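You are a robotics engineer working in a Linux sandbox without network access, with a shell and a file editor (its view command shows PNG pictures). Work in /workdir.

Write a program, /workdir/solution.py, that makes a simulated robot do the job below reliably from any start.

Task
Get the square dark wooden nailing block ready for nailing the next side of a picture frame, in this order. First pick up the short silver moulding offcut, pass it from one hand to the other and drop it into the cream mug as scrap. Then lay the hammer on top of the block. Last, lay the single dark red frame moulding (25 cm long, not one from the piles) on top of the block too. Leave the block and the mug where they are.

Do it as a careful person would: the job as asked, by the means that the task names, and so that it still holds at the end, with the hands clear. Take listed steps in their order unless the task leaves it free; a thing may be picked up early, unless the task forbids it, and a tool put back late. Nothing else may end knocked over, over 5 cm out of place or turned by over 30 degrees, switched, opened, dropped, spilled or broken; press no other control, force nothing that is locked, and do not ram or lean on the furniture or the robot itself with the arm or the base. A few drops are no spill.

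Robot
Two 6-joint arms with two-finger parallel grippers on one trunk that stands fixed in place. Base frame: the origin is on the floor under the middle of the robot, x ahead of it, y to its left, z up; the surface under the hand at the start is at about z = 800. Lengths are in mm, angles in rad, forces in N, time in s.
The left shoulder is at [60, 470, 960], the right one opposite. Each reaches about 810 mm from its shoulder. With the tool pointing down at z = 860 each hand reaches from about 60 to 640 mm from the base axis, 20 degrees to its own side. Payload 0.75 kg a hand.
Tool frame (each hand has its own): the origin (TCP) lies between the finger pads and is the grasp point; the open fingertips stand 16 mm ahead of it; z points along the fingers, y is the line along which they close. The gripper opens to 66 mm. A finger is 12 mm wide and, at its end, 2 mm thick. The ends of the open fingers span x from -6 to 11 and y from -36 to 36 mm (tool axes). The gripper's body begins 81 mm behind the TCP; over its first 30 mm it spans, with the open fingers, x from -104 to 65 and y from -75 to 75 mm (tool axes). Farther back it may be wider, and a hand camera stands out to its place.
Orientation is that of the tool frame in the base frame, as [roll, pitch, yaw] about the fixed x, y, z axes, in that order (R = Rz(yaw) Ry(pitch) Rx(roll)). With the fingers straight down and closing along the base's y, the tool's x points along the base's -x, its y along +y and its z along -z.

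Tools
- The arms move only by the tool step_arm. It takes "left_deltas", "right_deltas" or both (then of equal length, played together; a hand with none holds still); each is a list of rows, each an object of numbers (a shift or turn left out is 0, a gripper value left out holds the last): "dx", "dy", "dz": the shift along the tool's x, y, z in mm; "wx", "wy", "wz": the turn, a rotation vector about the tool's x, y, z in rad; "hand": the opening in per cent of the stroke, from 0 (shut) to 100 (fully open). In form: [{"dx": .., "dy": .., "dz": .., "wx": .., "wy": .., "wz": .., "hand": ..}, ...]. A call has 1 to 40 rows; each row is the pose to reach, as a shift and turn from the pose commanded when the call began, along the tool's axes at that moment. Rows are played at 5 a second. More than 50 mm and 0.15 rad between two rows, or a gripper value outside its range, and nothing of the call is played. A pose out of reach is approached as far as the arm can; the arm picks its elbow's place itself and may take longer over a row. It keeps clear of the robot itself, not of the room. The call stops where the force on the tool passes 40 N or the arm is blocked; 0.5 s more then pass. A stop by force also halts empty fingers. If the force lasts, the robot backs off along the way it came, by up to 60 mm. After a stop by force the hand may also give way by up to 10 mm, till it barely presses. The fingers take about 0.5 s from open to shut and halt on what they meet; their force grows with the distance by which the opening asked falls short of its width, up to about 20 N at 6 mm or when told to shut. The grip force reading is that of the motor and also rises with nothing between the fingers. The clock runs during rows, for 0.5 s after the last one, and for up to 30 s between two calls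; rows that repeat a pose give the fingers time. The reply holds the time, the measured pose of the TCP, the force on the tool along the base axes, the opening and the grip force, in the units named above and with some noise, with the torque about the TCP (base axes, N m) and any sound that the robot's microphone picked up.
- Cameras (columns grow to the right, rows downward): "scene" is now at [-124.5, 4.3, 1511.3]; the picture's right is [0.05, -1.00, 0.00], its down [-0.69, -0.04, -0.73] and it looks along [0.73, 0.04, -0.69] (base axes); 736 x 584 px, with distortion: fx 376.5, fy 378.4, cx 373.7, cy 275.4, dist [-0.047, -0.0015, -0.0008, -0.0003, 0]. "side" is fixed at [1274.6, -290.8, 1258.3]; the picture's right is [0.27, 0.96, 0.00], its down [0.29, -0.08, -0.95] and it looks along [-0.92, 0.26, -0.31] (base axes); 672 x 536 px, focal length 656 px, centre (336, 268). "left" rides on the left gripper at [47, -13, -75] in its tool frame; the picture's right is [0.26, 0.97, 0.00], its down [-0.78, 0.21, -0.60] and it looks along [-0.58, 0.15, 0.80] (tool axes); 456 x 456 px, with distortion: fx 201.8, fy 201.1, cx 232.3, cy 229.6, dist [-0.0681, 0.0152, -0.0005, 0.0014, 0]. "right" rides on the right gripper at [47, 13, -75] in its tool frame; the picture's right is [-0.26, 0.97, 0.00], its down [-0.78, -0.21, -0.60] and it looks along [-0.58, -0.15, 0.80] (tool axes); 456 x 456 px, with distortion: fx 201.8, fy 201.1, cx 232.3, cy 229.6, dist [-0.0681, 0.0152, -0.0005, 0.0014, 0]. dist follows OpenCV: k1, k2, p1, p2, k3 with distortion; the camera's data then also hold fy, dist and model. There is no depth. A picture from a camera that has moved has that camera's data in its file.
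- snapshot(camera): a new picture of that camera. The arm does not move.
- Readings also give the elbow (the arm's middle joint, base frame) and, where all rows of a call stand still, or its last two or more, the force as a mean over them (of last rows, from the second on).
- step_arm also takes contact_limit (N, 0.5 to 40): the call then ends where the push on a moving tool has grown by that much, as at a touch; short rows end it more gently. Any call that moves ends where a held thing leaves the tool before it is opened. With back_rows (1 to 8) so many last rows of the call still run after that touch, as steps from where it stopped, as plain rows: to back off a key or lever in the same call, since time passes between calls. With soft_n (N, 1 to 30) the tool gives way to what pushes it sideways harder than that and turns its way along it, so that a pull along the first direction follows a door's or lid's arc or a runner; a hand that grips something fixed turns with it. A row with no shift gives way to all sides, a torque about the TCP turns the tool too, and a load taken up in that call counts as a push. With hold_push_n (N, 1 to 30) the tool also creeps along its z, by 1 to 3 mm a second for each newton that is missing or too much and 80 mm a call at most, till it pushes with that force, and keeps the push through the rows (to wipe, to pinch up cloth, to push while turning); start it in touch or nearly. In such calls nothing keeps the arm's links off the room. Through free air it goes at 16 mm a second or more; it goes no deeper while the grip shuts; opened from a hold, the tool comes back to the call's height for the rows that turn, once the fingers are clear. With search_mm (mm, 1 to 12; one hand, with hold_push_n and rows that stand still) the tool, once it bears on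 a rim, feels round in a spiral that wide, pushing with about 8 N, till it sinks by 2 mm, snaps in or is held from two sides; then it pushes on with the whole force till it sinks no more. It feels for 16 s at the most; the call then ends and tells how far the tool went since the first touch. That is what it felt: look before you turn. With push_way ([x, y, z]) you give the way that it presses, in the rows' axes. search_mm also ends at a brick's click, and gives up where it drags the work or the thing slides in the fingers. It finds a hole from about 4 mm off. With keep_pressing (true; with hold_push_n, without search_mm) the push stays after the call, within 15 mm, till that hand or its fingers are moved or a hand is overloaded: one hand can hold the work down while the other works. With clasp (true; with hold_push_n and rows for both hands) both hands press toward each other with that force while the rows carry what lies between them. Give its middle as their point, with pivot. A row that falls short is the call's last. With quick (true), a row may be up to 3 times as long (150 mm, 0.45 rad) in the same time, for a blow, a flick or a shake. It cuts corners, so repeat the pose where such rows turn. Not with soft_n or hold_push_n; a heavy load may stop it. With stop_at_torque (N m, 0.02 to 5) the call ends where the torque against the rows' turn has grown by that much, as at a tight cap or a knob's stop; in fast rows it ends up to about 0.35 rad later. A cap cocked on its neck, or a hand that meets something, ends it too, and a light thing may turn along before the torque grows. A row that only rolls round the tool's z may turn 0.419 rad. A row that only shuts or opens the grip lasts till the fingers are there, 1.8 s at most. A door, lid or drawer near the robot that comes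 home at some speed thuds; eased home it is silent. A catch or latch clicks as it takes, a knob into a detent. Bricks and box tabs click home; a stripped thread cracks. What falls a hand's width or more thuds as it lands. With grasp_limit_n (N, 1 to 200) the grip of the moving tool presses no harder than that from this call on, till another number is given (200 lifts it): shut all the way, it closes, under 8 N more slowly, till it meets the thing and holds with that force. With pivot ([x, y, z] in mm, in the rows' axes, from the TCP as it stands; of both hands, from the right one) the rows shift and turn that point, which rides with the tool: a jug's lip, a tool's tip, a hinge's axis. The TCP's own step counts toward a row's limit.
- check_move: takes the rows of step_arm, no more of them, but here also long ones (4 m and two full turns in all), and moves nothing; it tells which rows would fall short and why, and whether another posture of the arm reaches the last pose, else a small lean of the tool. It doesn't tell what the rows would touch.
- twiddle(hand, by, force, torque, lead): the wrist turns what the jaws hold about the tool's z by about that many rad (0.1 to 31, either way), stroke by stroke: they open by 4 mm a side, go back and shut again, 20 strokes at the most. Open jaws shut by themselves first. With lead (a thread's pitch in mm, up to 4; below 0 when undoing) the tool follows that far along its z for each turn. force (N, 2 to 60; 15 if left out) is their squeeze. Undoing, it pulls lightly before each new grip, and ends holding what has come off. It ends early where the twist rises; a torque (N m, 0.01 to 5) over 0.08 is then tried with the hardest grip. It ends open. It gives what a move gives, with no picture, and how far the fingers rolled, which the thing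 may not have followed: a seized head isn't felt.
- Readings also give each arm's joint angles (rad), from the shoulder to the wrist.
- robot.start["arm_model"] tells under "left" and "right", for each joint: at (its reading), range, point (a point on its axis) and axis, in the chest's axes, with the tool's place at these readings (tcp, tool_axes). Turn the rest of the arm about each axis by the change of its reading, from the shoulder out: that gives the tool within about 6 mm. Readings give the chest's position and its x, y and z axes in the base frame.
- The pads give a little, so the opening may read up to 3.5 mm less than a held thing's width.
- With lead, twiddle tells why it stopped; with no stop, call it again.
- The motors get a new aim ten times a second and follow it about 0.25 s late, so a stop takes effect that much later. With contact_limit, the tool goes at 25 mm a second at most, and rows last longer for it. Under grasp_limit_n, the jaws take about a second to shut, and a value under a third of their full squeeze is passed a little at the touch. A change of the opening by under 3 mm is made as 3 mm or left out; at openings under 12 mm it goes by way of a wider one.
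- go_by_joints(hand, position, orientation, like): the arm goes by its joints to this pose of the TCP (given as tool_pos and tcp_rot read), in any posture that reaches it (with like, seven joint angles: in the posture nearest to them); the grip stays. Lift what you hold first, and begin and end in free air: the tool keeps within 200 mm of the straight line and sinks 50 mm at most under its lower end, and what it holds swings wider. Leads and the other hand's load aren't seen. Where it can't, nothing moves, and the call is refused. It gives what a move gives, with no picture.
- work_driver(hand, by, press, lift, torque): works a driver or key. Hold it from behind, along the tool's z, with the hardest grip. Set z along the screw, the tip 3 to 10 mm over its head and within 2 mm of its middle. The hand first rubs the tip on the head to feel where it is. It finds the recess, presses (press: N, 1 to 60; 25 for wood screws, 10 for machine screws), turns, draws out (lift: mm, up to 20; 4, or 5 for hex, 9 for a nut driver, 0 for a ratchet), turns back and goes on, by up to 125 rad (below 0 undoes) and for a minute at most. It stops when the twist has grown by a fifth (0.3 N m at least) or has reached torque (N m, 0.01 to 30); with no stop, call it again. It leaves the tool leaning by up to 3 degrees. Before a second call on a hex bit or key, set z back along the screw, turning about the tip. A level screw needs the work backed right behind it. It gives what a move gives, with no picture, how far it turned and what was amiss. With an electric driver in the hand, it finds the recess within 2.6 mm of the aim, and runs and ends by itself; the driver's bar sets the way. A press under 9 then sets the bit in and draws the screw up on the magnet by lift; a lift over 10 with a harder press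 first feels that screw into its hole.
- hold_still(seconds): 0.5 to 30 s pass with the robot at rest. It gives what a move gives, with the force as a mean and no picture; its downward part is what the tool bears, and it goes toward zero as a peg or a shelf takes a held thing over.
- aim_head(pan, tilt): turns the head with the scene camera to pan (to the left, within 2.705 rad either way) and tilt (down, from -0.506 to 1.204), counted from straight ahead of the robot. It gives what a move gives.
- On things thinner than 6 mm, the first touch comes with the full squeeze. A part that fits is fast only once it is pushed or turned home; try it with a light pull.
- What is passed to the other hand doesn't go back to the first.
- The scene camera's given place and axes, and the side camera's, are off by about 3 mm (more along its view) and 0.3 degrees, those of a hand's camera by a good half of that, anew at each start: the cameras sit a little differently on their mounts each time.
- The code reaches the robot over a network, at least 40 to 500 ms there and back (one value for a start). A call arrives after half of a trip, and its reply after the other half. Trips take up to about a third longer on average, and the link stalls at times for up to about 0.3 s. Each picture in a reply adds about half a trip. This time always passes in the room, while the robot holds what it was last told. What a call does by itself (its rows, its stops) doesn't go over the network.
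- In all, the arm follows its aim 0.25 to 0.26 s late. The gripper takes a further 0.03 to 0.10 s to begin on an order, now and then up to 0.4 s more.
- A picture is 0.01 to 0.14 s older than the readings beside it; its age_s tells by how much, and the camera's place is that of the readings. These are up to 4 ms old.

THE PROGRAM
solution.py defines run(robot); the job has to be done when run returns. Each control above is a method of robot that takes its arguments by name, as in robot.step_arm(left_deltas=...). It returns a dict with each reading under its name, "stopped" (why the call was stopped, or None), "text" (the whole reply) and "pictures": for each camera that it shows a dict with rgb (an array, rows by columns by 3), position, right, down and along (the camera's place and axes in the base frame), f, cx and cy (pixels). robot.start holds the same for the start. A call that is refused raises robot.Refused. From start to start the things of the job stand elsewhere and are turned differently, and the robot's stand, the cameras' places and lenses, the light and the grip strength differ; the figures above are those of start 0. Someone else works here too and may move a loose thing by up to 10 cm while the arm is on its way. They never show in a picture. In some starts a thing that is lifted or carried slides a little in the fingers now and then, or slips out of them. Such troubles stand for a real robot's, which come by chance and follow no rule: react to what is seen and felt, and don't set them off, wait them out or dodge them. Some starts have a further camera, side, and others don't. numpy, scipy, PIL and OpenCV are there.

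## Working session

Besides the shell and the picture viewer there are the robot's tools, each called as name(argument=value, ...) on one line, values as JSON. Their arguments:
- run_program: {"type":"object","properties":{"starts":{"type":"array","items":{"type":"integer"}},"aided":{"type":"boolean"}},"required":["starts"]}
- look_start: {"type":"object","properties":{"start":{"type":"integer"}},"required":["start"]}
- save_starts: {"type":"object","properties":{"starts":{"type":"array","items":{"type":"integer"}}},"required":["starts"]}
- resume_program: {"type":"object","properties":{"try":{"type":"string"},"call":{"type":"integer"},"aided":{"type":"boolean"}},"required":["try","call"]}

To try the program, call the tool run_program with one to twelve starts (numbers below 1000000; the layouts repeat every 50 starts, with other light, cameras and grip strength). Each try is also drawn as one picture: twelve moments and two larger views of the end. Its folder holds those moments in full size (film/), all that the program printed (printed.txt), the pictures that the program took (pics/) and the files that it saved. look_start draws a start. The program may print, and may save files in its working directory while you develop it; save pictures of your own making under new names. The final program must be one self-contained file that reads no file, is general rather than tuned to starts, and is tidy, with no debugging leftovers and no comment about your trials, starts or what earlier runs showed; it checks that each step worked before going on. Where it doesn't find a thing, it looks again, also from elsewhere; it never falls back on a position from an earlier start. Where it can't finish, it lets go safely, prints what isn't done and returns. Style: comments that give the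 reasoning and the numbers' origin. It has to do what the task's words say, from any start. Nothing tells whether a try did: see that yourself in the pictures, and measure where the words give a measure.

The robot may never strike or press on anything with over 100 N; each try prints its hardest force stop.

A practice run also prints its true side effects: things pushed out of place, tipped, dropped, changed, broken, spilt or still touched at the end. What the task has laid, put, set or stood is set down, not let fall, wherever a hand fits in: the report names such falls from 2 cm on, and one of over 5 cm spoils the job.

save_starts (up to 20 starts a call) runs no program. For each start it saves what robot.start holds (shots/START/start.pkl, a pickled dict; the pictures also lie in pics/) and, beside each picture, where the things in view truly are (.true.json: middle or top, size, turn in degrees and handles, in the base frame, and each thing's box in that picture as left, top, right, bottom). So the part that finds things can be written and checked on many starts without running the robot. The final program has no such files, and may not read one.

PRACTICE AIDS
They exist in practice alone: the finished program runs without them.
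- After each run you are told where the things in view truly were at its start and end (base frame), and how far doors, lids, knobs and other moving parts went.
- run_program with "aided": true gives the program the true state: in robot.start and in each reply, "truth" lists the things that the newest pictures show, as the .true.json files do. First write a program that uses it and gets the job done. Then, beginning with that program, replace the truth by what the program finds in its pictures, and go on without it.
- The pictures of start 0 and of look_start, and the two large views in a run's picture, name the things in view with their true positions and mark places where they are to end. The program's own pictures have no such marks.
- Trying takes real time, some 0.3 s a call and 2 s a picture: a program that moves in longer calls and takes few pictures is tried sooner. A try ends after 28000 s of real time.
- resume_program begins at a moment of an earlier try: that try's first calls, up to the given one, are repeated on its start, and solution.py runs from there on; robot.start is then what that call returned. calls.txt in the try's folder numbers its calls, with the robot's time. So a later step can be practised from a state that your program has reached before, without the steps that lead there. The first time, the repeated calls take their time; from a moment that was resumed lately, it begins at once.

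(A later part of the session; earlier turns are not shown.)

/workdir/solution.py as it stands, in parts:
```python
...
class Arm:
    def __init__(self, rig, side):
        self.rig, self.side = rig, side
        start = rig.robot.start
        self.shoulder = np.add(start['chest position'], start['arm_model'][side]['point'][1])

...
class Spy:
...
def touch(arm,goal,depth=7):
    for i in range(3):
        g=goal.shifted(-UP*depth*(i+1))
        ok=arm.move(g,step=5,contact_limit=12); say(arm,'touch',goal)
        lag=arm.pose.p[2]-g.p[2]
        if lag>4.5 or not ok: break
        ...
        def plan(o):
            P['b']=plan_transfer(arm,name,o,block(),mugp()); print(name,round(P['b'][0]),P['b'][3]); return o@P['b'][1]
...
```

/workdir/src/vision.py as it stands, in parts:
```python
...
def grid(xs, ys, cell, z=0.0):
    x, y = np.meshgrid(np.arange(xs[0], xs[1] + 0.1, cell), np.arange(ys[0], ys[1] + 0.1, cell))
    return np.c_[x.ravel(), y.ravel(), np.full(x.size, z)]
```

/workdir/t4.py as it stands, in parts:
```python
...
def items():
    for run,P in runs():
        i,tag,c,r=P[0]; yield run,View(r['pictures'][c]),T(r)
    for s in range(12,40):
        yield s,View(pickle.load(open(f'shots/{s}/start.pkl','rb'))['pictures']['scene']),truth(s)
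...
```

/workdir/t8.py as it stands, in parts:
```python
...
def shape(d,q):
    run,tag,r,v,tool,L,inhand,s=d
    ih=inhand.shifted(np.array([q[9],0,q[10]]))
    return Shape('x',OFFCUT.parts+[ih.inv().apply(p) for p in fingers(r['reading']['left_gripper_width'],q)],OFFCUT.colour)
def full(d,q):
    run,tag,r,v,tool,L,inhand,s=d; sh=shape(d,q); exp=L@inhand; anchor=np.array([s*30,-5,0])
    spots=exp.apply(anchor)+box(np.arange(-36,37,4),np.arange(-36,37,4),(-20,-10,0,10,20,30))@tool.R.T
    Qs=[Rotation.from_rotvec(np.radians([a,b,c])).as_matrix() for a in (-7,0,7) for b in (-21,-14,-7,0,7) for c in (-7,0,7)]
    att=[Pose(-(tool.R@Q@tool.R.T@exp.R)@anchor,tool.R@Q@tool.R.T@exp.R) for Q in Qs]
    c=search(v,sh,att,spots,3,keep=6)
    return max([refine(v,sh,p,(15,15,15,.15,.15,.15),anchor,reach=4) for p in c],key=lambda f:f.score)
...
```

View /workdir/v/m.png

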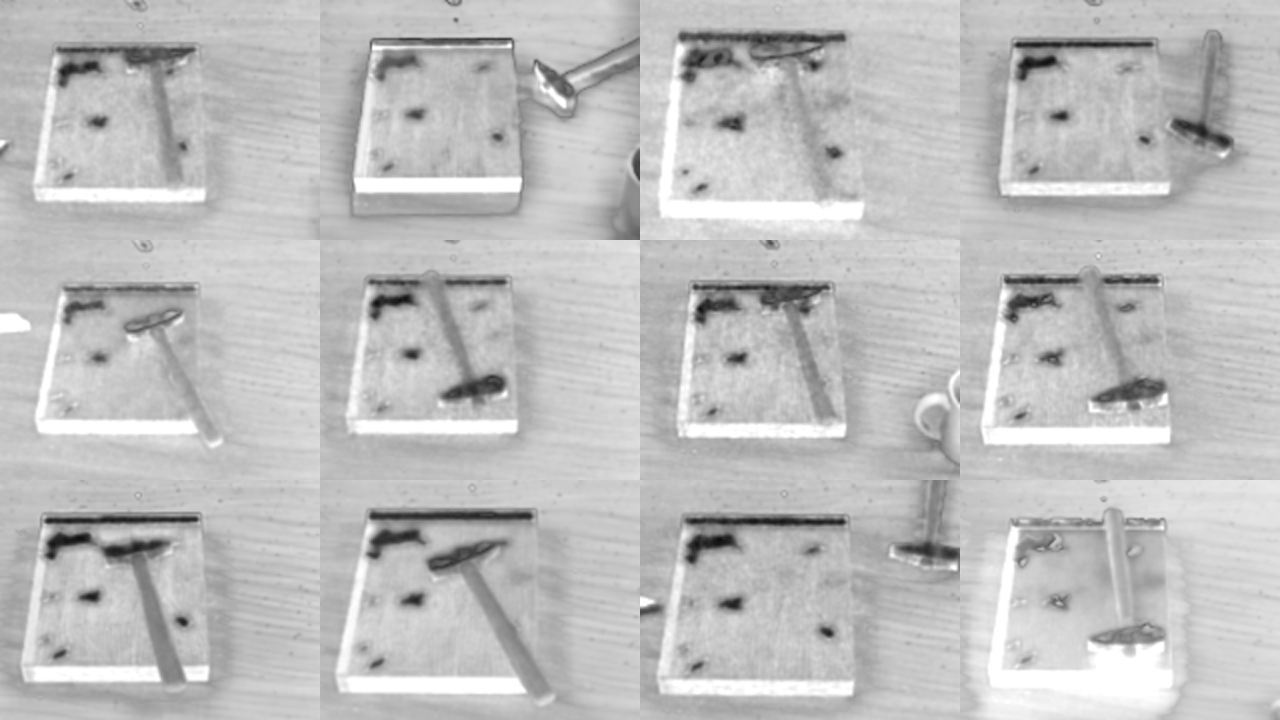

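```bash
cd /workdir && mkdir -p old p && cp -r src old/
cat > p/a_head.py <<'E'
"""Gets the nailing block ready: the offcut goes from hand to hand into the mug, then the hammer and
the red moulding are laid on the block.

Things are found by fitting their outlines to the scene picture. The hands truly lie a centimetre or two
from where they are read, so every grip, the hand-over and the drop are corrected with the camera of the hand
that does them, and heights are found by touch. Each step is checked and, if need be, done again from
wherever the thing then lies. Lengths are in mm and angles in rad, in the base frame unless said otherwise.
"""
from collections import namedtuple
from itertools import product

import cv2
import numpy as np
from scipy.optimize import linprog
from scipy.spatial import cKDTree
from scipy.spatial.transform import Rotation


class Setback(Exception):
    """A step went wrong and is worth another try."""


class Lost(Exception):
    """A thing shows in no view."""


# ---------------------------------------------------------------------------------------------- geometry

UP = np.array([0.0, 0.0, 1.0])
FINGERS_DOWN = np.diag([-1.0, 1.0, -1.0])


class Pose:
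    """A frame: its origin p and its axes, the columns of R."""

    def __init__(self, p, R):
        self.p, self.R = np.asarray(p, float), R

    def __matmul__(self, other):
        return Pose(self.p + self.R @ other.p, self.R @ other.R)

    def inv(self):
        return Pose(-self.R.T @ self.p, self.R.T)

    def apply(self, points):
        return np.asarray(points, float) @ self.R.T + self.p

    def shifted(self, by):
        return Pose(self.p + by, self.R)

    def raised(self, height):
        return self.shifted(height * UP)

    def backed(self, distance):
        return self.shifted(-distance * self.R[:, 2])

    def turned(self, R, pivot):
        return Pose(pivot + R @ (self.p - pivot), R @ self.R)

    @property
    def yaw(self):
        return np.arctan2(self.R[1, 0], self.R[0, 0])


def turn(axis, angle):
    return Rotation.from_euler(axis, angle).as_matrix()


def spin(vector):
    return Rotation.from_rotvec(vector).as_matrix()


def flat(point, yaw):
    return Pose(point, turn('z', yaw))


def tool_axes(yaw, pitch=0.0, roll=0.0):
    """Fingers down and closing across the heading yaw; pitch swings their tips toward that heading."""
    return turn('z', yaw) @ turn('x', roll) @ turn('y', -pitch) @ FINGERS_DOWN


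def heading(yaw):
    return np.array([np.cos(yaw), np.sin(yaw), 0.0])


def wrap(angle):
    return (angle + np.pi) % (2 * np.pi) - np.pi


def unit(v):
    return v / np.maximum(np.linalg.norm(v, axis=-1, keepdims=True), 1e-9)


def excess(value, limit):
    return np.maximum(value - limit, 0)


def steps(limit, step):
    """Evenly spaced values from -limit to limit."""
    return step * np.arange(-(limit // step), limit // step + 1)


def box(xs, ys, zs):
    """All combinations of the coordinates: the corners of a box, or a grid."""
    return np.stack(np.meshgrid(xs, ys, zs), -1).reshape(-1, 3).astype(float)


def ring(radius, z, count=24):
    return np.array([radius * heading(a) + z * UP for a in np.linspace(0, 2 * np.pi, count, endpoint=False)])

E
cat > p/b_things.py <<'E'

# ------------------------------------------------------------------------------------------------ things
# Sizes are those of the things themselves, in their own frames.

TABLE = 800.0
BLOCK_HEIGHT, BLOCK_HALF_WIDTH = 30.0, 100.0
BLOCK_NEAR, BLOCK_FENCE, BLOCK_FAR = -115.0, 118.0, 133.0    # the top's near edge and its fence, 7 mm high
BLOCK_TOP = TABLE + BLOCK_HEIGHT
MUG_RADIUS, MUG_HEIGHT, MUG_HANDLE = 39.0, 95.0, 38.0
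MUG_RIM = TABLE + MUG_HEIGHT

# A way to lie still: the roll about the length, the height of the middle, the width that the fingers read.
Rest = namedtuple('Rest', 'roll height width')


class Shape:
    """A thing as convex parts.

    Its colours are weights for log red, green and blue under which it is darker than the table and than the
    block's top. Differences of logarithms do not depend on a camera's brightness or colour cast.
    """

    def __init__(self, name, parts, colour, colour_on_block=None):
        self.name, self.parts = name, parts
        self.colour, self.colour_on_block = np.float32(colour), np.float32(colour_on_block or colour)


class Stick(Shape):
    """A long thing along x that is gripped across, at grasp; spine points stand in for its bulk."""

    def __init__(self, name, parts, colour, colour_on_block, rests, grasp=0.0, balance=0.0, bulges=()):
        super().__init__(name, parts, colour, colour_on_block)
        self.rests, self.grasp, self.balance = rests, np.array([grasp, 0, 0]), np.array([balance, 0, 0])
        self.half = max(part[:, 0].max() for part in parts)
        self.spine = np.vstack([box(np.linspace(-1, 1, 17) * (self.half - 5), (-6, 6), (-6, 6)), *bulges])

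    def rest(self, pose):
        roll = np.arctan2(pose.R[2, 1], pose.R[2, 2])
        return min(self.rests, key=lambda rest: abs(wrap(rest.roll - roll)))


def moulding_parts(length):
    """The body and the lip of a 30 x 18 mm profile; both ends are mitred, so the outer face (-y) is longest."""
    profiles = ([(-15, -9), (-15, 7.5), (-13, 9), (-4, 8.5), (5, 6.5), (9, 5), (9, -9)],
                [(5, -1.5), (5, 6.5), (9, 5), (15, 1.5), (15, -1.5)])
    return [np.array([(end * (length / 2 - 15 - y), y, z) for y, z in profile for end in (-1, 1)])
            for profile in profiles]


def hammer_parts():
    """The head, with the peen toward +y, and the oval handle."""
    head = np.vstack([box((-110, -89), (-40.5, 15), (-10.5, 10.5)), box((-101, -98), (46.5,), (-10.5, 10.5))])
    ovals = [np.c_[np.full(12, x), ring(1, 0, 12)[:, :2] * radii]
             for x, radii in ((-117, (8, 6.5)), (113, (12, 10)), (117, (9, 7)))]
    return [head, np.vstack(ovals)]


# Face down, a moulding has nearly the outline of one that lies face up, and is gripped alike.
FACE_UP, ON_EDGE = Rest(0.0, 9.0, 29.0), Rest(np.pi / 2, 15.0, 17.0)
# Silver is less red and bluer than wood, the red moulding is dark in green, and the hammer's handle is darker
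# than the table but only less red than the block. The hammer balances just behind its head.
OFFCUT = Stick('silver offcut', moulding_parts(100), (1, 0, -0.7), None, [FACE_UP, ON_EDGE])
MOULDING = Stick('red moulding', moulding_parts(251), (-0.3, 0.8, 0), None, [FACE_UP, ON_EDGE])
HAMMER = Stick('hammer', hammer_parts(), (0, 0, 0.6), (3, -3, 0), [Rest(0.0, 10.5, 17.0), Rest(np.pi, 10.5, 17.0)],
               grasp=-60.0, balance=-75.0, bulges=[box((-106, -93), (-38, -20, 20, 42), (0,))])
# The mug is found by its shaded mouth within the bright rim; the block's origin is the middle of its top.
MUG = Shape('mug', [ring(35.5, 0)], (0, 0, 1))
BLOCK = Shape('block', [box((BLOCK_NEAR, BLOCK_FAR), (-BLOCK_HALF_WIDTH, BLOCK_HALF_WIDTH), (-BLOCK_HEIGHT, 0)),
                        box((BLOCK_FENCE, BLOCK_FAR), (-BLOCK_HALF_WIDTH, BLOCK_HALF_WIDTH), (0, 7))], (0, 0, 0.6))

# A finger in sections: z, least and greatest x, and y outward from its pad, in the tool's frame. The second
# outline is generous and includes the knuckle, to mask a hand's own fingers in its camera.
FINGER = [[(16, -1.5, 8, 0.5, 2.5), (-30, -9.5, 14.5, 0.5, 21)]]
FINGER_MASK = [[(18, -3, 10, -1, 3), (-45, -15, 19, -1, 29), (-100, -18, 21, -2, 60)],
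               [(-32, -14, 19, 14, 60), (-50, -14, 27, 12, 62), (-100, -14, 30, 12, 62)]]


def finger_parts(opening, outlines):
    return [np.vstack([box((x0, x1), side * (opening / 2 + np.array([y0, y1])), (z,)) for z, x0, x1, y0, y1 in sections])
            for sections in outlines for side in (-1, 1)]

E
cat > p/c_seeing.py <<'E'

# ------------------------------------------------------------------------------------------------ seeing

def silhouette(part, eye):
    """The corners, edges and outward normals of a convex part's outline as seen from eye."""
    rays = unit(part - eye)
    widest = np.unravel_index(np.argmin(rays @ rays.T), (len(rays), len(rays)))
    ahead = unit(rays[widest[0]] + rays[widest[1]])
    across = np.linalg.svd(ahead[None])[2][1:]
    drawn = 1000 * rays @ across.T / np.maximum(rays @ ahead, 0.01)[:, None]
    corners = part[cv2.convexHull(drawn.astype(np.float32), returnPoints=False).ravel()]
    edges = np.roll(corners, -1, 0) - corners
    normals = unit(np.cross(edges, corners - eye))
    return corners, edges, normals * np.sign(np.sum(normals * (corners - part.mean(axis=0))))


def outline(parts, eye, count):
    """Points and normals on the joint outline of the parts, evenly spread as seen from eye."""
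    hulls = [silhouette(part, eye) for part in parts]
    corners, edges, normals = (np.vstack(column) for column in zip(*hulls))
    ends = np.cumsum(np.linalg.norm(unit(corners + edges - eye) - unit(corners - eye), axis=1))
    places = np.interp((np.arange(count) + 0.5) / count * ends[-1], np.r_[0, ends], np.arange(len(ends) + 1))
    index, share = places.astype(int), places % 1
    near, far = (np.linalg.norm(points - eye, axis=1)[index] for points in (corners, corners + edges))
    share = share * near / (share * near + (1 - share) * far)    # undoes the foreshortening along an edge
    points, normals = corners[index] + share[:, None] * edges[index], normals[index]
    covered = np.any([((points + normals - eye) @ hull[2].T < 0).all(axis=1) for hull in hulls], axis=0)
    return points[~covered], normals[~covered]


def sample(image, pixels):
    return cv2.remap(image, pixels.astype(np.float32), None, cv2.INTER_LINEAR, borderValue=np.nan)


def soften(contrast):
    """Levels contrasts off, so that a whole faint outline beats a few stark edges."""
    return contrast / (np.abs(contrast) + 0.1)


# quality: the share of the outline in view that shows as an edge; seen: the share in view; score ranks fits.
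Fit = namedtuple('Fit', 'pose quality seen score')


class View:
    """A picture with its camera, and masks for what is hidden and what is the block's top."""

    def __init__(self, picture):
        u, _, vt = np.linalg.svd(np.array([picture['right'], picture['down'], picture['along']], float).T)
        self.pose = Pose(picture['position'], u @ vt)
        self.focal = (picture['f'], picture.get('fy', picture['f']))
        self.centre = (picture['cx'], picture['cy'])
        self.dist = [float(k) for k in picture.get('dist', np.zeros(5))]
        self.log = np.log(cv2.GaussianBlur(picture['rgb'].astype(np.float32), (0, 0), 0.7) + 10)    # +10 tames grain
        self.hidden = np.pad(np.zeros(np.subtract(self.log.shape[:2], 4), bool), 2, constant_values=True)
        self.on_block = np.zeros_like(self.hidden)

    def pixels(self, points):
        """Projects points given in the camera's frame, with OpenCV's distortion."""
        depth = np.maximum(points[..., 2], 1.0)
        x, y = points[..., 0] / depth, points[..., 1] / depth
        r2 = np.minimum(x * x + y * y, 4.0)    # the polynomial holds only within the picture
        k1, k2, p1, p2, k3 = self.dist
        radial = 1 + r2 * (k1 + r2 * (k2 + r2 * k3)) + 2 * (p1 * y + p2 * x)
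        return np.stack([(x * radial + p2 * r2) * self.focal[0] + self.centre[0],
                         (y * radial + p1 * r2) * self.focal[1] + self.centre[1]], -1)

    def project(self, points):
        return self.pixels((points - self.pose.p) @ self.pose.R)

    def pixel_size(self, point):
        return np.linalg.norm(point - self.pose.p) / self.focal[0]

    def mask(self, parts, pose):
        mask = np.zeros(self.hidden.shape, np.uint8)
        for part in parts:
            corners, edges, _ = silhouette(pose.apply(part), self.pose.p)
            points = corners[:, None] + np.linspace(0, 1, 12, endpoint=False)[:, None] * edges[:, None]
            cv2.fillPoly(mask, [np.clip(self.project(points.reshape(-1, 3)), -4000, 4000).round().astype(np.int32)], 1)
        return mask > 0

    def hide(self, parts, pose):
        self.hidden |= self.mask(parts, pose)

    def hide_balls(self, centres, radii):
        rows, columns = np.indices(self.hidden.shape)
        for centre, (x, y), radius in zip(centres, self.project(centres), radii):
            self.hidden |= np.hypot(columns - x, rows - y) < radius / self.pixel_size(centre)

    def mark_block(self, block, seam=7.0):
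        """Tells the block's top from the table, and hides its sides and fence, whose edges would mislead."""
        inner, outer = BLOCK_HALF_WIDTH - seam, BLOCK_HALF_WIDTH + seam
        self.on_block = self.mask([box((BLOCK_NEAR + seam, BLOCK_FENCE - seam), (-inner, inner), (0,))], block)
        whole = box((BLOCK_NEAR - seam, BLOCK_FAR + seam), (-outer, outer), (-BLOCK_HEIGHT, 7))
        self.hidden |= self.mask([whole], block) & ~self.on_block

    def shades(self, shape, blur=0.01):
        """The picture weighted so that the shape is dark; NaN where hidden."""
        on_table, on_block = (cv2.GaussianBlur(self.log @ colour, (0, 0), blur)
                              for colour in (shape.colour, shape.colour_on_block))
        return np.where(self.hidden, np.nan, np.where(self.on_block, on_block, on_table)).astype(np.float32)

    def outline(self, shape, pose, count):
        return outline(shape.parts, pose.inv().apply(self.pose.p), count)

    def search(self, shape, poses, shifts, reach, keep=6):
        """Tries each pose at each shift, comparing the shades at reach inside and outside the outline.

        Returns the best few that differ from each other.
        """
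        image = self.shades(shape, 0.4 * reach / self.pixel_size(poses[0].p))
        moves = (shifts @ self.pose.R).astype(np.float32)[:, None]
        found = []
        for pose in poses:
            points, normals = self.outline(shape, pose, 56)
            pairs = (self.pose.inv() @ pose).apply(np.vstack([points - reach * normals, points + reach * normals]))
            inside, outside = np.hsplit(sample(image, self.pixels(moves + pairs.astype(np.float32))), 2)
            scores = np.nan_to_num(soften(outside - inside), nan=0.25).mean(axis=1)    # hidden: neither for nor against
            for _ in range(3):
                best = np.argmax(scores)
                found.append((scores[best], pose.shifted(shifts[best])))
                scores[np.linalg.norm(shifts - shifts[best], axis=1) < 25] = -1
        kept = []
        for _, pose in sorted(found, key=lambda item: -item[0]):
            if all(np.linalg.norm(pose.p - other.p) > 15 or np.trace(pose.R.T @ other.R) < 2.9 for other in kept):
                kept.append(pose)
                if len(kept) == keep:
                    break
        return kept

    def refine(self, shape, start, spread, reach, anchor=(0, 0, 0)):
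        """Draws the outline to the nearest edges within reach, by robust least squares.

        spread is how far the pose may plausibly be off: three shifts, and three turns about the anchor.
        """
        image, pivot, spread = self.shades(shape), start.apply(anchor), np.array(spread, float)
        pixel = self.pixel_size(pivot)

        def posed(change):
            return start.turned(spin(change[3:] * spread[3:]), pivot).shifted(change[:3] * spread[:3])

        def edges(pose, offsets):
            points, normals = self.outline(shape, pose, 200)
            at = self.project(pose.apply(points))
            tangents = np.cross(normals, unit(points - pose.inv().apply(self.pose.p)))
            outward = unit((self.project(pose.apply(points + 0.5 * tangents)) - at)[:, ::-1] * (1, -1))
            outward *= np.sign(np.sum(outward * (self.project(pose.apply(points + 0.5 * normals)) - at), 1))[:, None]
            lines, step = at[:, None] + offsets[:, None] * outward[:, None], 1.3 * outward[:, None]
            return points, at, outward, sample(image, lines + step) - sample(image, lines - step)

        change = np.zeros(6)
        for span in np.maximum(reach / pixel * np.array([1, 1, 0.7, 0.5, 0.3, 0.2]), 2.0):
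            offsets = steps(span, 0.33)
            points, at, outward, contrast = edges(posed(change), offsets)
            strength = soften(np.nan_to_num(contrast) / 2) * (1 - 0.3 * (offsets / span) ** 2)
            gaps = offsets[strength.argmax(axis=1)]
            trust = np.maximum(strength.max(axis=1), 0) * ~np.isnan(contrast[:, len(offsets) // 2])
            slopes = np.array([np.sum((self.project(posed(change + nudge).apply(points)) - at) * outward, 1) / 0.02
                               for nudge in 0.02 * np.eye(6)]).T
            step = np.zeros(6)
            for _ in range(6):
                weights = 0.3 * trust / (1 + ((gaps - slopes @ step) / (0.3 * span)) ** 2)
                step = np.linalg.solve(slopes.T * weights @ slopes + np.eye(6), slopes.T @ (weights * gaps) - change)
            change += step
        contrast = edges(posed(change), np.array([-1, 0, 1]) * max(0.7, 0.6 / pixel))[3].max(axis=1)
        seen, contrast = np.mean(~np.isnan(contrast)), contrast[~np.isnan(contrast)]
        if len(contrast) < 12:
            return Fit(start, 0.0, 0.0, 0.0)
        quality = np.clip(contrast / 0.12, -1, 1).mean()    # a step of 12 % is well above grain and wood figure
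        score = seen * (quality + 0.3 * soften(contrast).mean()) + 0.6 * (1 - seen) - 0.002 * change @ change
        return Fit(posed(change), quality, seen, score)


def best_of(fits):
    return max(fits, key=lambda fit: fit.score)

E
cat > p/d_bench.py <<'E'

# ------------------------------------------------------------------------------------------------- bench

WORK_MIDDLE, WORK_SPAN = np.array([480.0, 0.0, 0.0]), (310, 580)    # what the hands reach of the table
ON_A_SURFACE = (6, 6, 1, 0.01, 0.01, 0.1)    # a lying thing can only be off in x, y and yaw


class Bench:
    """Where the things were last known to be."""

    def __init__(self):
        self.where = {}
        self.carried = set()

    def depth_on_block(self, points):
        """How far inside the edges of the block's top each point is; negative outside."""
        x, y, _ = np.moveaxis(self.where[BLOCK].inv().apply(points), -1, 0)
        return np.minimum(np.minimum(x - BLOCK_NEAR, BLOCK_FAR - x), BLOCK_HALF_WIDTH - np.abs(y))

    def come_to_rest(self, stick, point, yaw, rest):
        """The stick's pose with its weight as low as table and block allow; it may lean on the block's edge."""
        level = Pose([*point[:2], TABLE + rest.height], turn('z', yaw) @ turn('x', rest.roll))
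        spine, balance = level.apply(stick.spine), level.apply(stick.balance)
        lifted = self.depth_on_block(spine) > 4
        if not lifted.any():
            return level
        levers = np.c_[np.ones(len(spine)), spine[:, :2] - balance[:2]]
        rise, *slopes = linprog([1, 0, 0], -levers, -BLOCK_HEIGHT * lifted, bounds=[(0, None), (-0.6, 0.6), (-0.6, 0.6)]).x
        return level.turned(spin(np.arctan([slopes[1], -slopes[0], 0])), balance).raised(rise)

    def lies_on_block(self, stick):
        """Whether it lies level on the top, with its middle and its weight a finger's width inside the edges."""
        pose = self.where[stick]
        return abs(pose.R[2, 0]) < 0.05 and self.depth_on_block(pose.apply([np.zeros(3), stick.balance])).min() > 15

    def gap_to_block(self, points):
        local = self.where[BLOCK].inv().apply(points)
        return np.min([np.linalg.norm(local - np.clip(local, part.min(axis=0), part.max(axis=0)), axis=1)
                       for part in BLOCK.parts], axis=0)

    def gap_to_mug(self, points):
        """The offcut may stand above the rim, and the handle is allowed for on all sides."""
        across = np.linalg.norm(points[:, :2] - self.where[MUG].p[:2], axis=1)
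        return np.min([np.hypot(excess(across, radius), excess(points[:, 2], top)) for radius, top in
                       ((MUG_RADIUS + 4, MUG_RIM + 15), (MUG_RADIUS + MUG_HANDLE, MUG_RIM - 12))], axis=0)

    def gap_to_others(self, points, stick):
        spines = [self.where[other].apply(other.spine) for other in (OFFCUT, HAMMER, MOULDING)
                  if other in self.where and other is not stick]
        return cKDTree(np.vstack(spines)).query(points)[0] - 9 if spines else np.full(points.shape[:-1], np.inf)

    def locate(self, view, shape):
        """Looks near the shape's last place, then everywhere; if found, notes it and masks it in the view."""
        last = self.where.get(shape)
        for middle, span in ([(last.p, (170, 170))] if last else []) + [(WORK_MIDDLE, WORK_SPAN)]:
            fits = self.fit_stick(view, shape, middle, span) if isinstance(shape, Stick) else \
                self.fit_upright(view, shape, middle, span)
            fit = best_of(fits)
            if fit.seen > 0.4 and fit.quality > self.least_quality(shape, fit.pose):
                self.where[shape] = fit.pose
                self.mask(view, shape)
                return True
        return False

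    def least_quality(self, shape, pose):
        """Against the block's grain and chips, part of any outline is lost; most of all the wooden handle's."""
        if isinstance(shape, Stick) and self.depth_on_block(pose.apply(shape.spine)).max() > 0:
            return 0.45 if shape is HAMMER else 0.65
        return 0.75

    def mask(self, view, shape):
        if shape is BLOCK:
            view.mark_block(self.where[BLOCK])
        elif shape is MUG:
            view.hide([np.vstack([ring(MUG_RADIUS + 3, 0), ring(MUG_RADIUS + 3, -MUG_HEIGHT)])], self.where[MUG])
        else:
            view.hide(shape.parts, self.where[shape])

    @staticmethod
    def fit_upright(view, shape, middle, span):
        if shape is BLOCK:    # it stands with its fence toward the back
            poses, cell = [flat([*middle[:2], BLOCK_TOP], yaw) for yaw in steps(0.5, 0.1)], 8
        else:
            poses, cell = [flat([*middle[:2], MUG_RIM], 0)], 3
        shifts = box(steps(span[0], cell), steps(span[1], cell), (0,))
        return [view.refine(shape, pose, ON_A_SURFACE, 8)
                for part in np.array_split(shifts, 3) for pose in view.search(shape, poses, part, cell, keep=3)]

    def fit_stick(self, view, stick, middle, span):
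        # The steps in yaw and place keep the stick's ends within the search's reach.
        yaws = np.linspace(0, 2 * np.pi, int(stick.half / 2), endpoint=False)
        shifts = box(steps(span[0], 6), steps(span[1], 6), (0,))
        fits = []
        for found in view.search(stick, [flat([*middle[:2], TABLE + 10], yaw) for yaw in yaws], shifts, 5.5, keep=8):
            ends = found.apply([(-stick.half, 0, 0), (stick.half, 0, 0)])
            for rest in stick.rests:
                fit = view.refine(stick, self.rest_in_line(view.pose.p, stick, ends, rest), ON_A_SURFACE, 8)
                pose = self.come_to_rest(stick, fit.pose.p, fit.pose.yaw, rest)
                # What has not been carried yet lies face up on the table, unless the picture clearly says otherwise.
                doubt = 0 if stick in self.carried else 0.05 * (rest is not stick.rests[0]) + 0.3 * (pose.p[2] > TABLE + 20)
                fits.append(fit._replace(pose=pose, score=fit.score - doubt))
        return fits

    def rest_in_line(self, eye, stick, ends, rest):
        """A picture gives only the rays to a stick's ends; the heights come from what it would rest on there."""
        for _ in range(3):
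            along = ends[1] - ends[0]
            pose = self.come_to_rest(stick, ends.mean(axis=0), np.arctan2(along[1], along[0]), rest)
            heights = pose.apply([(-stick.half, 0, 0), (stick.half, 0, 0)])[:, 2]
            ends = eye + (ends - eye) * ((heights - eye[2]) / (ends[:, 2] - eye[2]))[:, None]
        return pose

E
cat > p/e_arms.py <<'E'

# -------------------------------------------------------------------------------------------------- arms

UPPER_ARM, FOREARM, WRIST_TO_TCP = 305.8, 300.0, 200.0    # between the joints of the arm model
MAX_STRETCH = 590.0    # shoulder to wrist, a little short of a straight elbow
STROKE, FINGERTIP, PAD_X = 66.0, 16.0, 3.0    # the pads' middle lies 3 mm along the tool's x


class Arm:
    def __init__(self, rig, side):
        self.rig, self.side = rig, side
        start = rig.robot.start
        self.shoulder = np.add(start['chest position'], start['arm_model'][side]['point'][1])
        self.outward = np.sign(self.shoulder[1])
        self.park = Pose([330, 470 * self.outward, 1080], tool_axes(0))    # clear of the scene camera's view
        self.load, self.held, self.load_width = None, None, None    # the thing, its pose in the tool, its width

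    @property
    def pose(self):
        reading = self.rig.reading
        return Pose(reading[self.side + '_tool_pos'], turn('xyz', reading[self.side + '_tcp_rot']))

    @property
    def width(self):
        return self.rig.reading[self.side + '_gripper_width']

    def wrist(self, pose):
        return pose.backed(WRIST_TO_TCP).p

    def stretch(self, pose):
        return np.linalg.norm(self.wrist(pose) - self.shoulder)

    def azimuth(self, pose):
        x, y, _ = self.wrist(pose) - self.shoulder
        return np.arctan2(y, x)

    def elbow(self, pose):
        stretch = self.stretch(pose)
        cosine = (UPPER_ARM ** 2 + stretch ** 2 - FOREARM ** 2) / (2 * UPPER_ARM * stretch)
        rise = np.arcsin((self.wrist(pose) - self.shoulder)[2] / stretch) + np.arccos(np.clip(cosine, -1, 1))
        return self.shoulder + UPPER_ARM * (np.cos(rise) * heading(self.azimuth(pose)) + np.sin(rise) * UP)

    def wrist_bend(self, pose):
        return np.arccos(np.clip(unit(self.wrist(pose) - self.elbow(pose)) @ pose.R[:, 2], -1, 1))

    def balls(self, pose, opening):
        """Centres and radii of balls that fill the camera, the gripper's body, the fingers and the forearm."""
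        balls = [(47, 0, -75, 24), (-80, 0, -103, 28), (0, 0, -165, 35)] + [(0, y, -118, 30) for y in steps(78, 39)]
        for z, beyond_pad, radius in ((11, 1, 5), (-4, 4, 7), (-22, 8, 11), (-45, 14, 17), (-72, 20, 22)):
            balls += [(PAD_X, side * (opening / 2 + beyond_pad), z, radius) for side in (-1, 1)]
        balls = np.array(balls)
        forearm = np.linspace(self.wrist(pose), self.elbow(pose), 7)
        return np.vstack([pose.apply(balls[:, :3]), forearm]), np.r_[balls[:, 3], np.full(7, 36)]

    def within_reach(self, pose):
        x, y, z = self.wrist(pose) - self.shoulder
        return pose.shifted(-excess(np.hypot(x, y), np.sqrt(MAX_STRETCH ** 2 - z ** 2)) * heading(self.azimuth(pose)))

    def lean_and_yaw(self, pose):
        """The tool's lean from straight down and its yaw, counted so that no path crosses the last joint's stop."""
        lean = unit(np.cross(-UP, pose.R[:, 2])) * np.arccos(np.clip(-pose.R[2, 2], -1, 1))
        yaw, azimuth = Pose(pose.p, spin(-lean) @ pose.R @ FINGERS_DOWN).yaw, self.azimuth(pose)
        return np.r_[lean, azimuth + wrap(yaw - azimuth)]

    def path(self, start, goal, count):
        """Poses on the straight way, eased in and out."""
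        first, last = self.lean_and_yaw(start), self.lean_and_yaw(goal)
        poses = []
        for share in (1 - np.cos(np.pi * np.arange(1, count + 1) / count)) / 2:
            angles = first + share * (last - first)
            poses.append(self.within_reach(Pose(start.p + share * (goal.p - start.p), spin(angles[:3]) @ tool_axes(angles[3]))))
        return poses

    def rows_needed(self, goal, step):
        """Easing makes the fastest row 1.6 times the mean, which keeps it under 50 mm and 0.15 rad."""
        swing = np.linalg.norm(self.lean_and_yaw(goal) - self.lean_and_yaw(self.pose))
        return int(np.ceil(max(np.linalg.norm(goal.p - self.pose.p) / step, swing / 0.075, 1)))

    def move(self, goal, step=25.0, opening=None, touch=None):
        return self.rig.move({self: goal}, step, opening, touch)

    def settle(self, goal):
        """Friction leaves the tool short of its aim; asking for what is still missing takes that up."""
        for _ in range(3):
            off = self.within_reach(goal).inv() @ self.pose
            if np.linalg.norm(off.p) < 2.5 and Rotation.from_matrix(off.R).magnitude() < 0.02:
                return
            self.move(goal)

    def touch_down(self, goal, pushes=3):
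        """Sinks past the goal, 7 mm a time, until a touch is felt or the tool no longer follows."""
        for push in range(1, pushes + 1):
            aim = goal.raised(-7 * push)
            if not self.move(aim, 5, touch=12) or self.pose.p[2] - aim.p[2] > 4.5:
                return

    def fingers(self, opening):
        self.rig.call('step_arm', **{self.side + '_deltas': [{'hand': per_cent(opening)}] * 2})

    def grip(self, stick, held, width):
        """Shuts the fingers; only the expected width shows that they hold the stick the planned way."""
        self.fingers(0)
        if abs(self.width - width) > 5:
            return False
        self.load, self.held, self.load_width = stick, held, self.width
        return True

    def release(self, gap=18.0):
        self.load = None
        self.fingers(self.width + gap)


def per_cent(opening):
    return float(np.clip(100 * opening / STROKE, 0, 100))


def row(shift, opening):
    values = np.r_[shift.p, Rotation.from_matrix(shift.R).as_rotvec()]
    numbers = dict(zip(('dx', 'dy', 'dz', 'wx', 'wy', 'wz'), map(float, values)))
    return numbers if opening is None else {**numbers, 'hand': per_cent(opening)}


class Rig:
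    """The robot with its latest readings."""

    def __init__(self, robot, bench):
        self.robot, self.bench, self.reading = robot, bench, robot.start
        self.arms = Arm(self, 'left'), Arm(self, 'right')

    def call(self, name, **arguments):
        """Makes a call, then checks that the hands still hold what they held."""
        self.reading = getattr(self.robot, name)(**arguments)
        for arm in self.arms:
            stick = arm.load
            if stick and abs(arm.width - arm.load_width) > 7:
                self.bench.where[stick] = arm.pose @ arm.held
                arm.load_width = arm.width
                if arm.width < 8:
                    arm.load = None
                raise Setback(f'the {stick.name} slipped in the {arm.side} hand')

    def view(self, camera):
        view = View(self.robot.snapshot(camera=camera)['pictures'][camera])
        for arm in self.arms:
            if camera == arm.side:
                view.hide(finger_parts(arm.width, FINGER_MASK), arm.pose)
            elif camera == 'scene':    # the balls are grown by the error of the readings
                centres, radii = arm.balls(arm.pose, arm.width)
                view.hide_balls(centres, radii + 15)
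        return view

    def move(self, goals, step=25.0, opening=None, touch=None):
        """Moves the arms at step mm a row. With touch (N) it returns False at a contact; other stops are setbacks.

        Rows count from the measured pose but are added to the commanded one, so what makes up for sag is kept.
        """
        count = max(arm.rows_needed(goal, step) for arm, goal in goals.items())
        paths = {arm: [arm.pose] + arm.path(arm.pose, goal, count) for arm, goal in goals.items()}
        for first in range(0, count, 36):
            arguments = {'contact_limit': touch} if touch else {}
            for arm, path in paths.items():
                rows = [row(path[first].inv() @ pose, opening) for pose in path[first + 1:first + 37]]
                arguments[arm.side + '_deltas'] = rows + rows[-1:]
            self.call('step_arm', **arguments)
            if self.reading['stopped']:
                if touch:
                    return False
                raise Setback(self.reading['stopped'])
        for arm, path in paths.items():
            if np.linalg.norm(arm.pose.p - path[-1].p) > 45:    # more than friction explains
                raise Setback(f'the {arm.side} arm fell short')
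        return True

E
cat > p/f_plan.py <<'E'

# ---------------------------------------------------------------------------------------------- planning
# Choices are ranked by a cost in which 10 is about a mild lean of the tool and 100 is likely trouble.

PITCHES = np.radians(np.arange(0, 41, 5))    # beyond 40 degrees the hand's camera comes down on the thing


class Grip(namedtuple('Grip', 'along way pitch roll')):
    """Where on a stick's length the pads close, which way the hand heads along it (1 or -1), and how it leans."""

    def tool(self, stick, pose):
        """The tool's pose at the stick, with the lowest corner of the open fingers level with its underside."""
        rest, x = stick.rest(pose), self.way * pose.R[:, 0]
        y = unit(np.cross(UP, x))
        lean = tool_axes(0, self.pitch, self.roll)
        corners = box((PAD_X - 5, PAD_X + 5), np.array([-0.5, 0.5]) * opening_for(rest), (FINGERTIP,)) @ lean.T
        pads = lean @ (PAD_X, 0, FINGERTIP - 9)
        frame = Pose(pose.apply([self.along, 0, 0]), np.c_[x, y, np.cross(x, y)])
        return frame @ Pose([-pads[0], -pads[1], -rest.height - corners[:, 2].min()], lean)

    def cost(self):
        pitch, roll = np.degrees([self.pitch, self.roll])
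        return 0.25 * pitch + 0.5 * abs(roll) + 0.06 * roll ** 2


def opening_for(rest):
    return rest.width + 29    # leaves each finger more than the error that remains after a close look


def stretch_cost(stretch):
    return 5 * excess(stretch, MAX_STRETCH - 4) + 0.1 * excess(stretch, 560)


def posture_cost(arm, tool):
    """Keeps off a straight elbow, a straight wrist and the stops of the last two joints (2.2 and 3.05 rad)."""
    twist, bend = abs(arm.lean_and_yaw(tool)[3] - arm.azimuth(tool)), arm.wrist_bend(tool)
    return (stretch_cost(arm.stretch(tool)) + 2 * twist + 60 * excess(twist, 2.0)
            + 150 * excess(0.35, bend) + 300 * excess(bend, 2.0))


def tool_cost(bench, arm, stick, tool, opening):
    """Posture and nearness to other things. It is judged 10 mm up, as the fingertips are meant to touch down."""
    centres, radii = arm.balls(tool.raised(10), opening)
    gaps = ((bench.gap_to_mug(centres), 25), (bench.gap_to_block(centres), 8), (bench.gap_to_others(centres, stick), 12))
    return posture_cost(arm, tool.raised(20)) + sum(3 * excess(wanted, (gap - radii).min()) for gap, wanted in gaps)


def pick_options(bench, arm, stick, pitches=PITCHES, behind=0.0):
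    """For each way round and pitch, the cost and the grip with the best roll; behind sets the pads back."""
    pose = bench.where[stick]
    opening = opening_for(stick.rest(pose))
    rolls = np.radians(steps(24 if stick is HAMMER else 16, 4))    # only the handle is round enough for more
    for way, pitch in product((1, -1), pitches):
        grips = [Grip(stick.grasp[0] - way * behind, way, pitch, roll) for roll in rolls]
        yield min((grip.cost() + tool_cost(bench, arm, stick, grip.tool(stick, pose), opening), grip) for grip in grips)


def places_on_block(bench, stick, rest):
    """Poses for the stick on the block's top, best first, with their costs.

    Both things are about as long as the top, so they lie side by side: the hammer in the right half, where the
    right hand reaches, and the moulding in the left.
    """
    if stick is HAMMER:
        options = box(steps(70, 5), np.arange(-65, 0, 5), np.radians(np.arange(0, 360, 5)))
    else:
        options = box(np.arange(-50, -15, 5), np.arange(35, 75, 5), np.radians(np.r_[steps(15, 5), 180 + steps(15, 5)]))
    middles, yaws = options[:, :2], options[:, 2:]
    spine = stick.spine @ turn('x', rest.roll).T
    x = middles[:, :1] + np.cos(yaws) * spine[:, 0] - np.sin(yaws) * spine[:, 1]
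    y = middles[:, 1:] + np.sin(yaws) * spine[:, 0] + np.cos(yaws) * spine[:, 1]
    inside = np.minimum(x - BLOCK_NEAR, BLOCK_HALF_WIDTH - np.abs(y))
    middle_inside = np.minimum(middles[:, 0] - BLOCK_NEAR, BLOCK_HALF_WIDTH - np.abs(middles[:, 1]))
    cost = 0.3 * excess(6, inside.min(axis=1)) + 0.6 * excess(55, middle_inside)
    if stick is HAMMER:    # the head lies wholly on the top; only the handle's end may bear on the fence
        head = spine[:, 0] < stick.balance[0]
        cost += 3 * excess(6, inside[:, head].min(axis=1)) + 3 * excess(x[:, head].max(axis=1), BLOCK_FENCE - 22)
        cost += 15 * (x.max(axis=1) > BLOCK_FENCE - 17) + 2 * excess(y.max(axis=1), 10)
    else:
        cost += 2 * excess(x.max(axis=1), BLOCK_FENCE - 30)
    block = bench.where[BLOCK]
    cost += 1.5 * excess(35, bench.gap_to_others(block.apply(np.stack([x, y, 0 * x + 10], -1)), stick).min(axis=1))
    best = np.argsort(cost)[:1500]
    return [block @ Pose([*middles[i], rest.height], turn('z', yaws[i, 0]) @ turn('x', rest.roll)) for i in best], cost[best]


Transfer = namedtuple('Transfer', 'cost arm grip release place')


def plan_transfer(bench, arms, stick):
    """Chooses arm, grip and place together, since near full reach one lean has to serve both ends."""
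    rest = stick.rest(bench.where[stick])
    places, place_costs = places_on_block(bench, stick, rest)
    origins, axes = np.array([place.p for place in places]), np.array([place.R for place in places])
    plans = []
    for arm in arms:
        for pick_cost, grip in pick_options(bench, arm, stick):
            # A roll that only the pick needs can be given up: the thing then rocks level as it is set down.
            for roll in {grip.roll, grip.roll / 2, 0.0}:
                release = grip._replace(roll=roll)
                tool = places[0].inv() @ release.tool(stick, places[0]).raised(20)
                stretches = np.linalg.norm(origins + axes @ arm.wrist(tool) - arm.shoulder, axis=1)
                for i in np.argsort(place_costs + stretch_cost(stretches))[:5]:
                    cost = tool_cost(bench, arm, stick, release.tool(stick, places[i]), rest.width + 18)
                    cost += pick_cost + place_costs[i] + 40 * abs(grip.roll - roll)
                    plans.append(Transfer(cost, arm, grip, release, places[i]))
    return min(plans, key=lambda plan: plan.cost)

E
```

```text
(no output)
```

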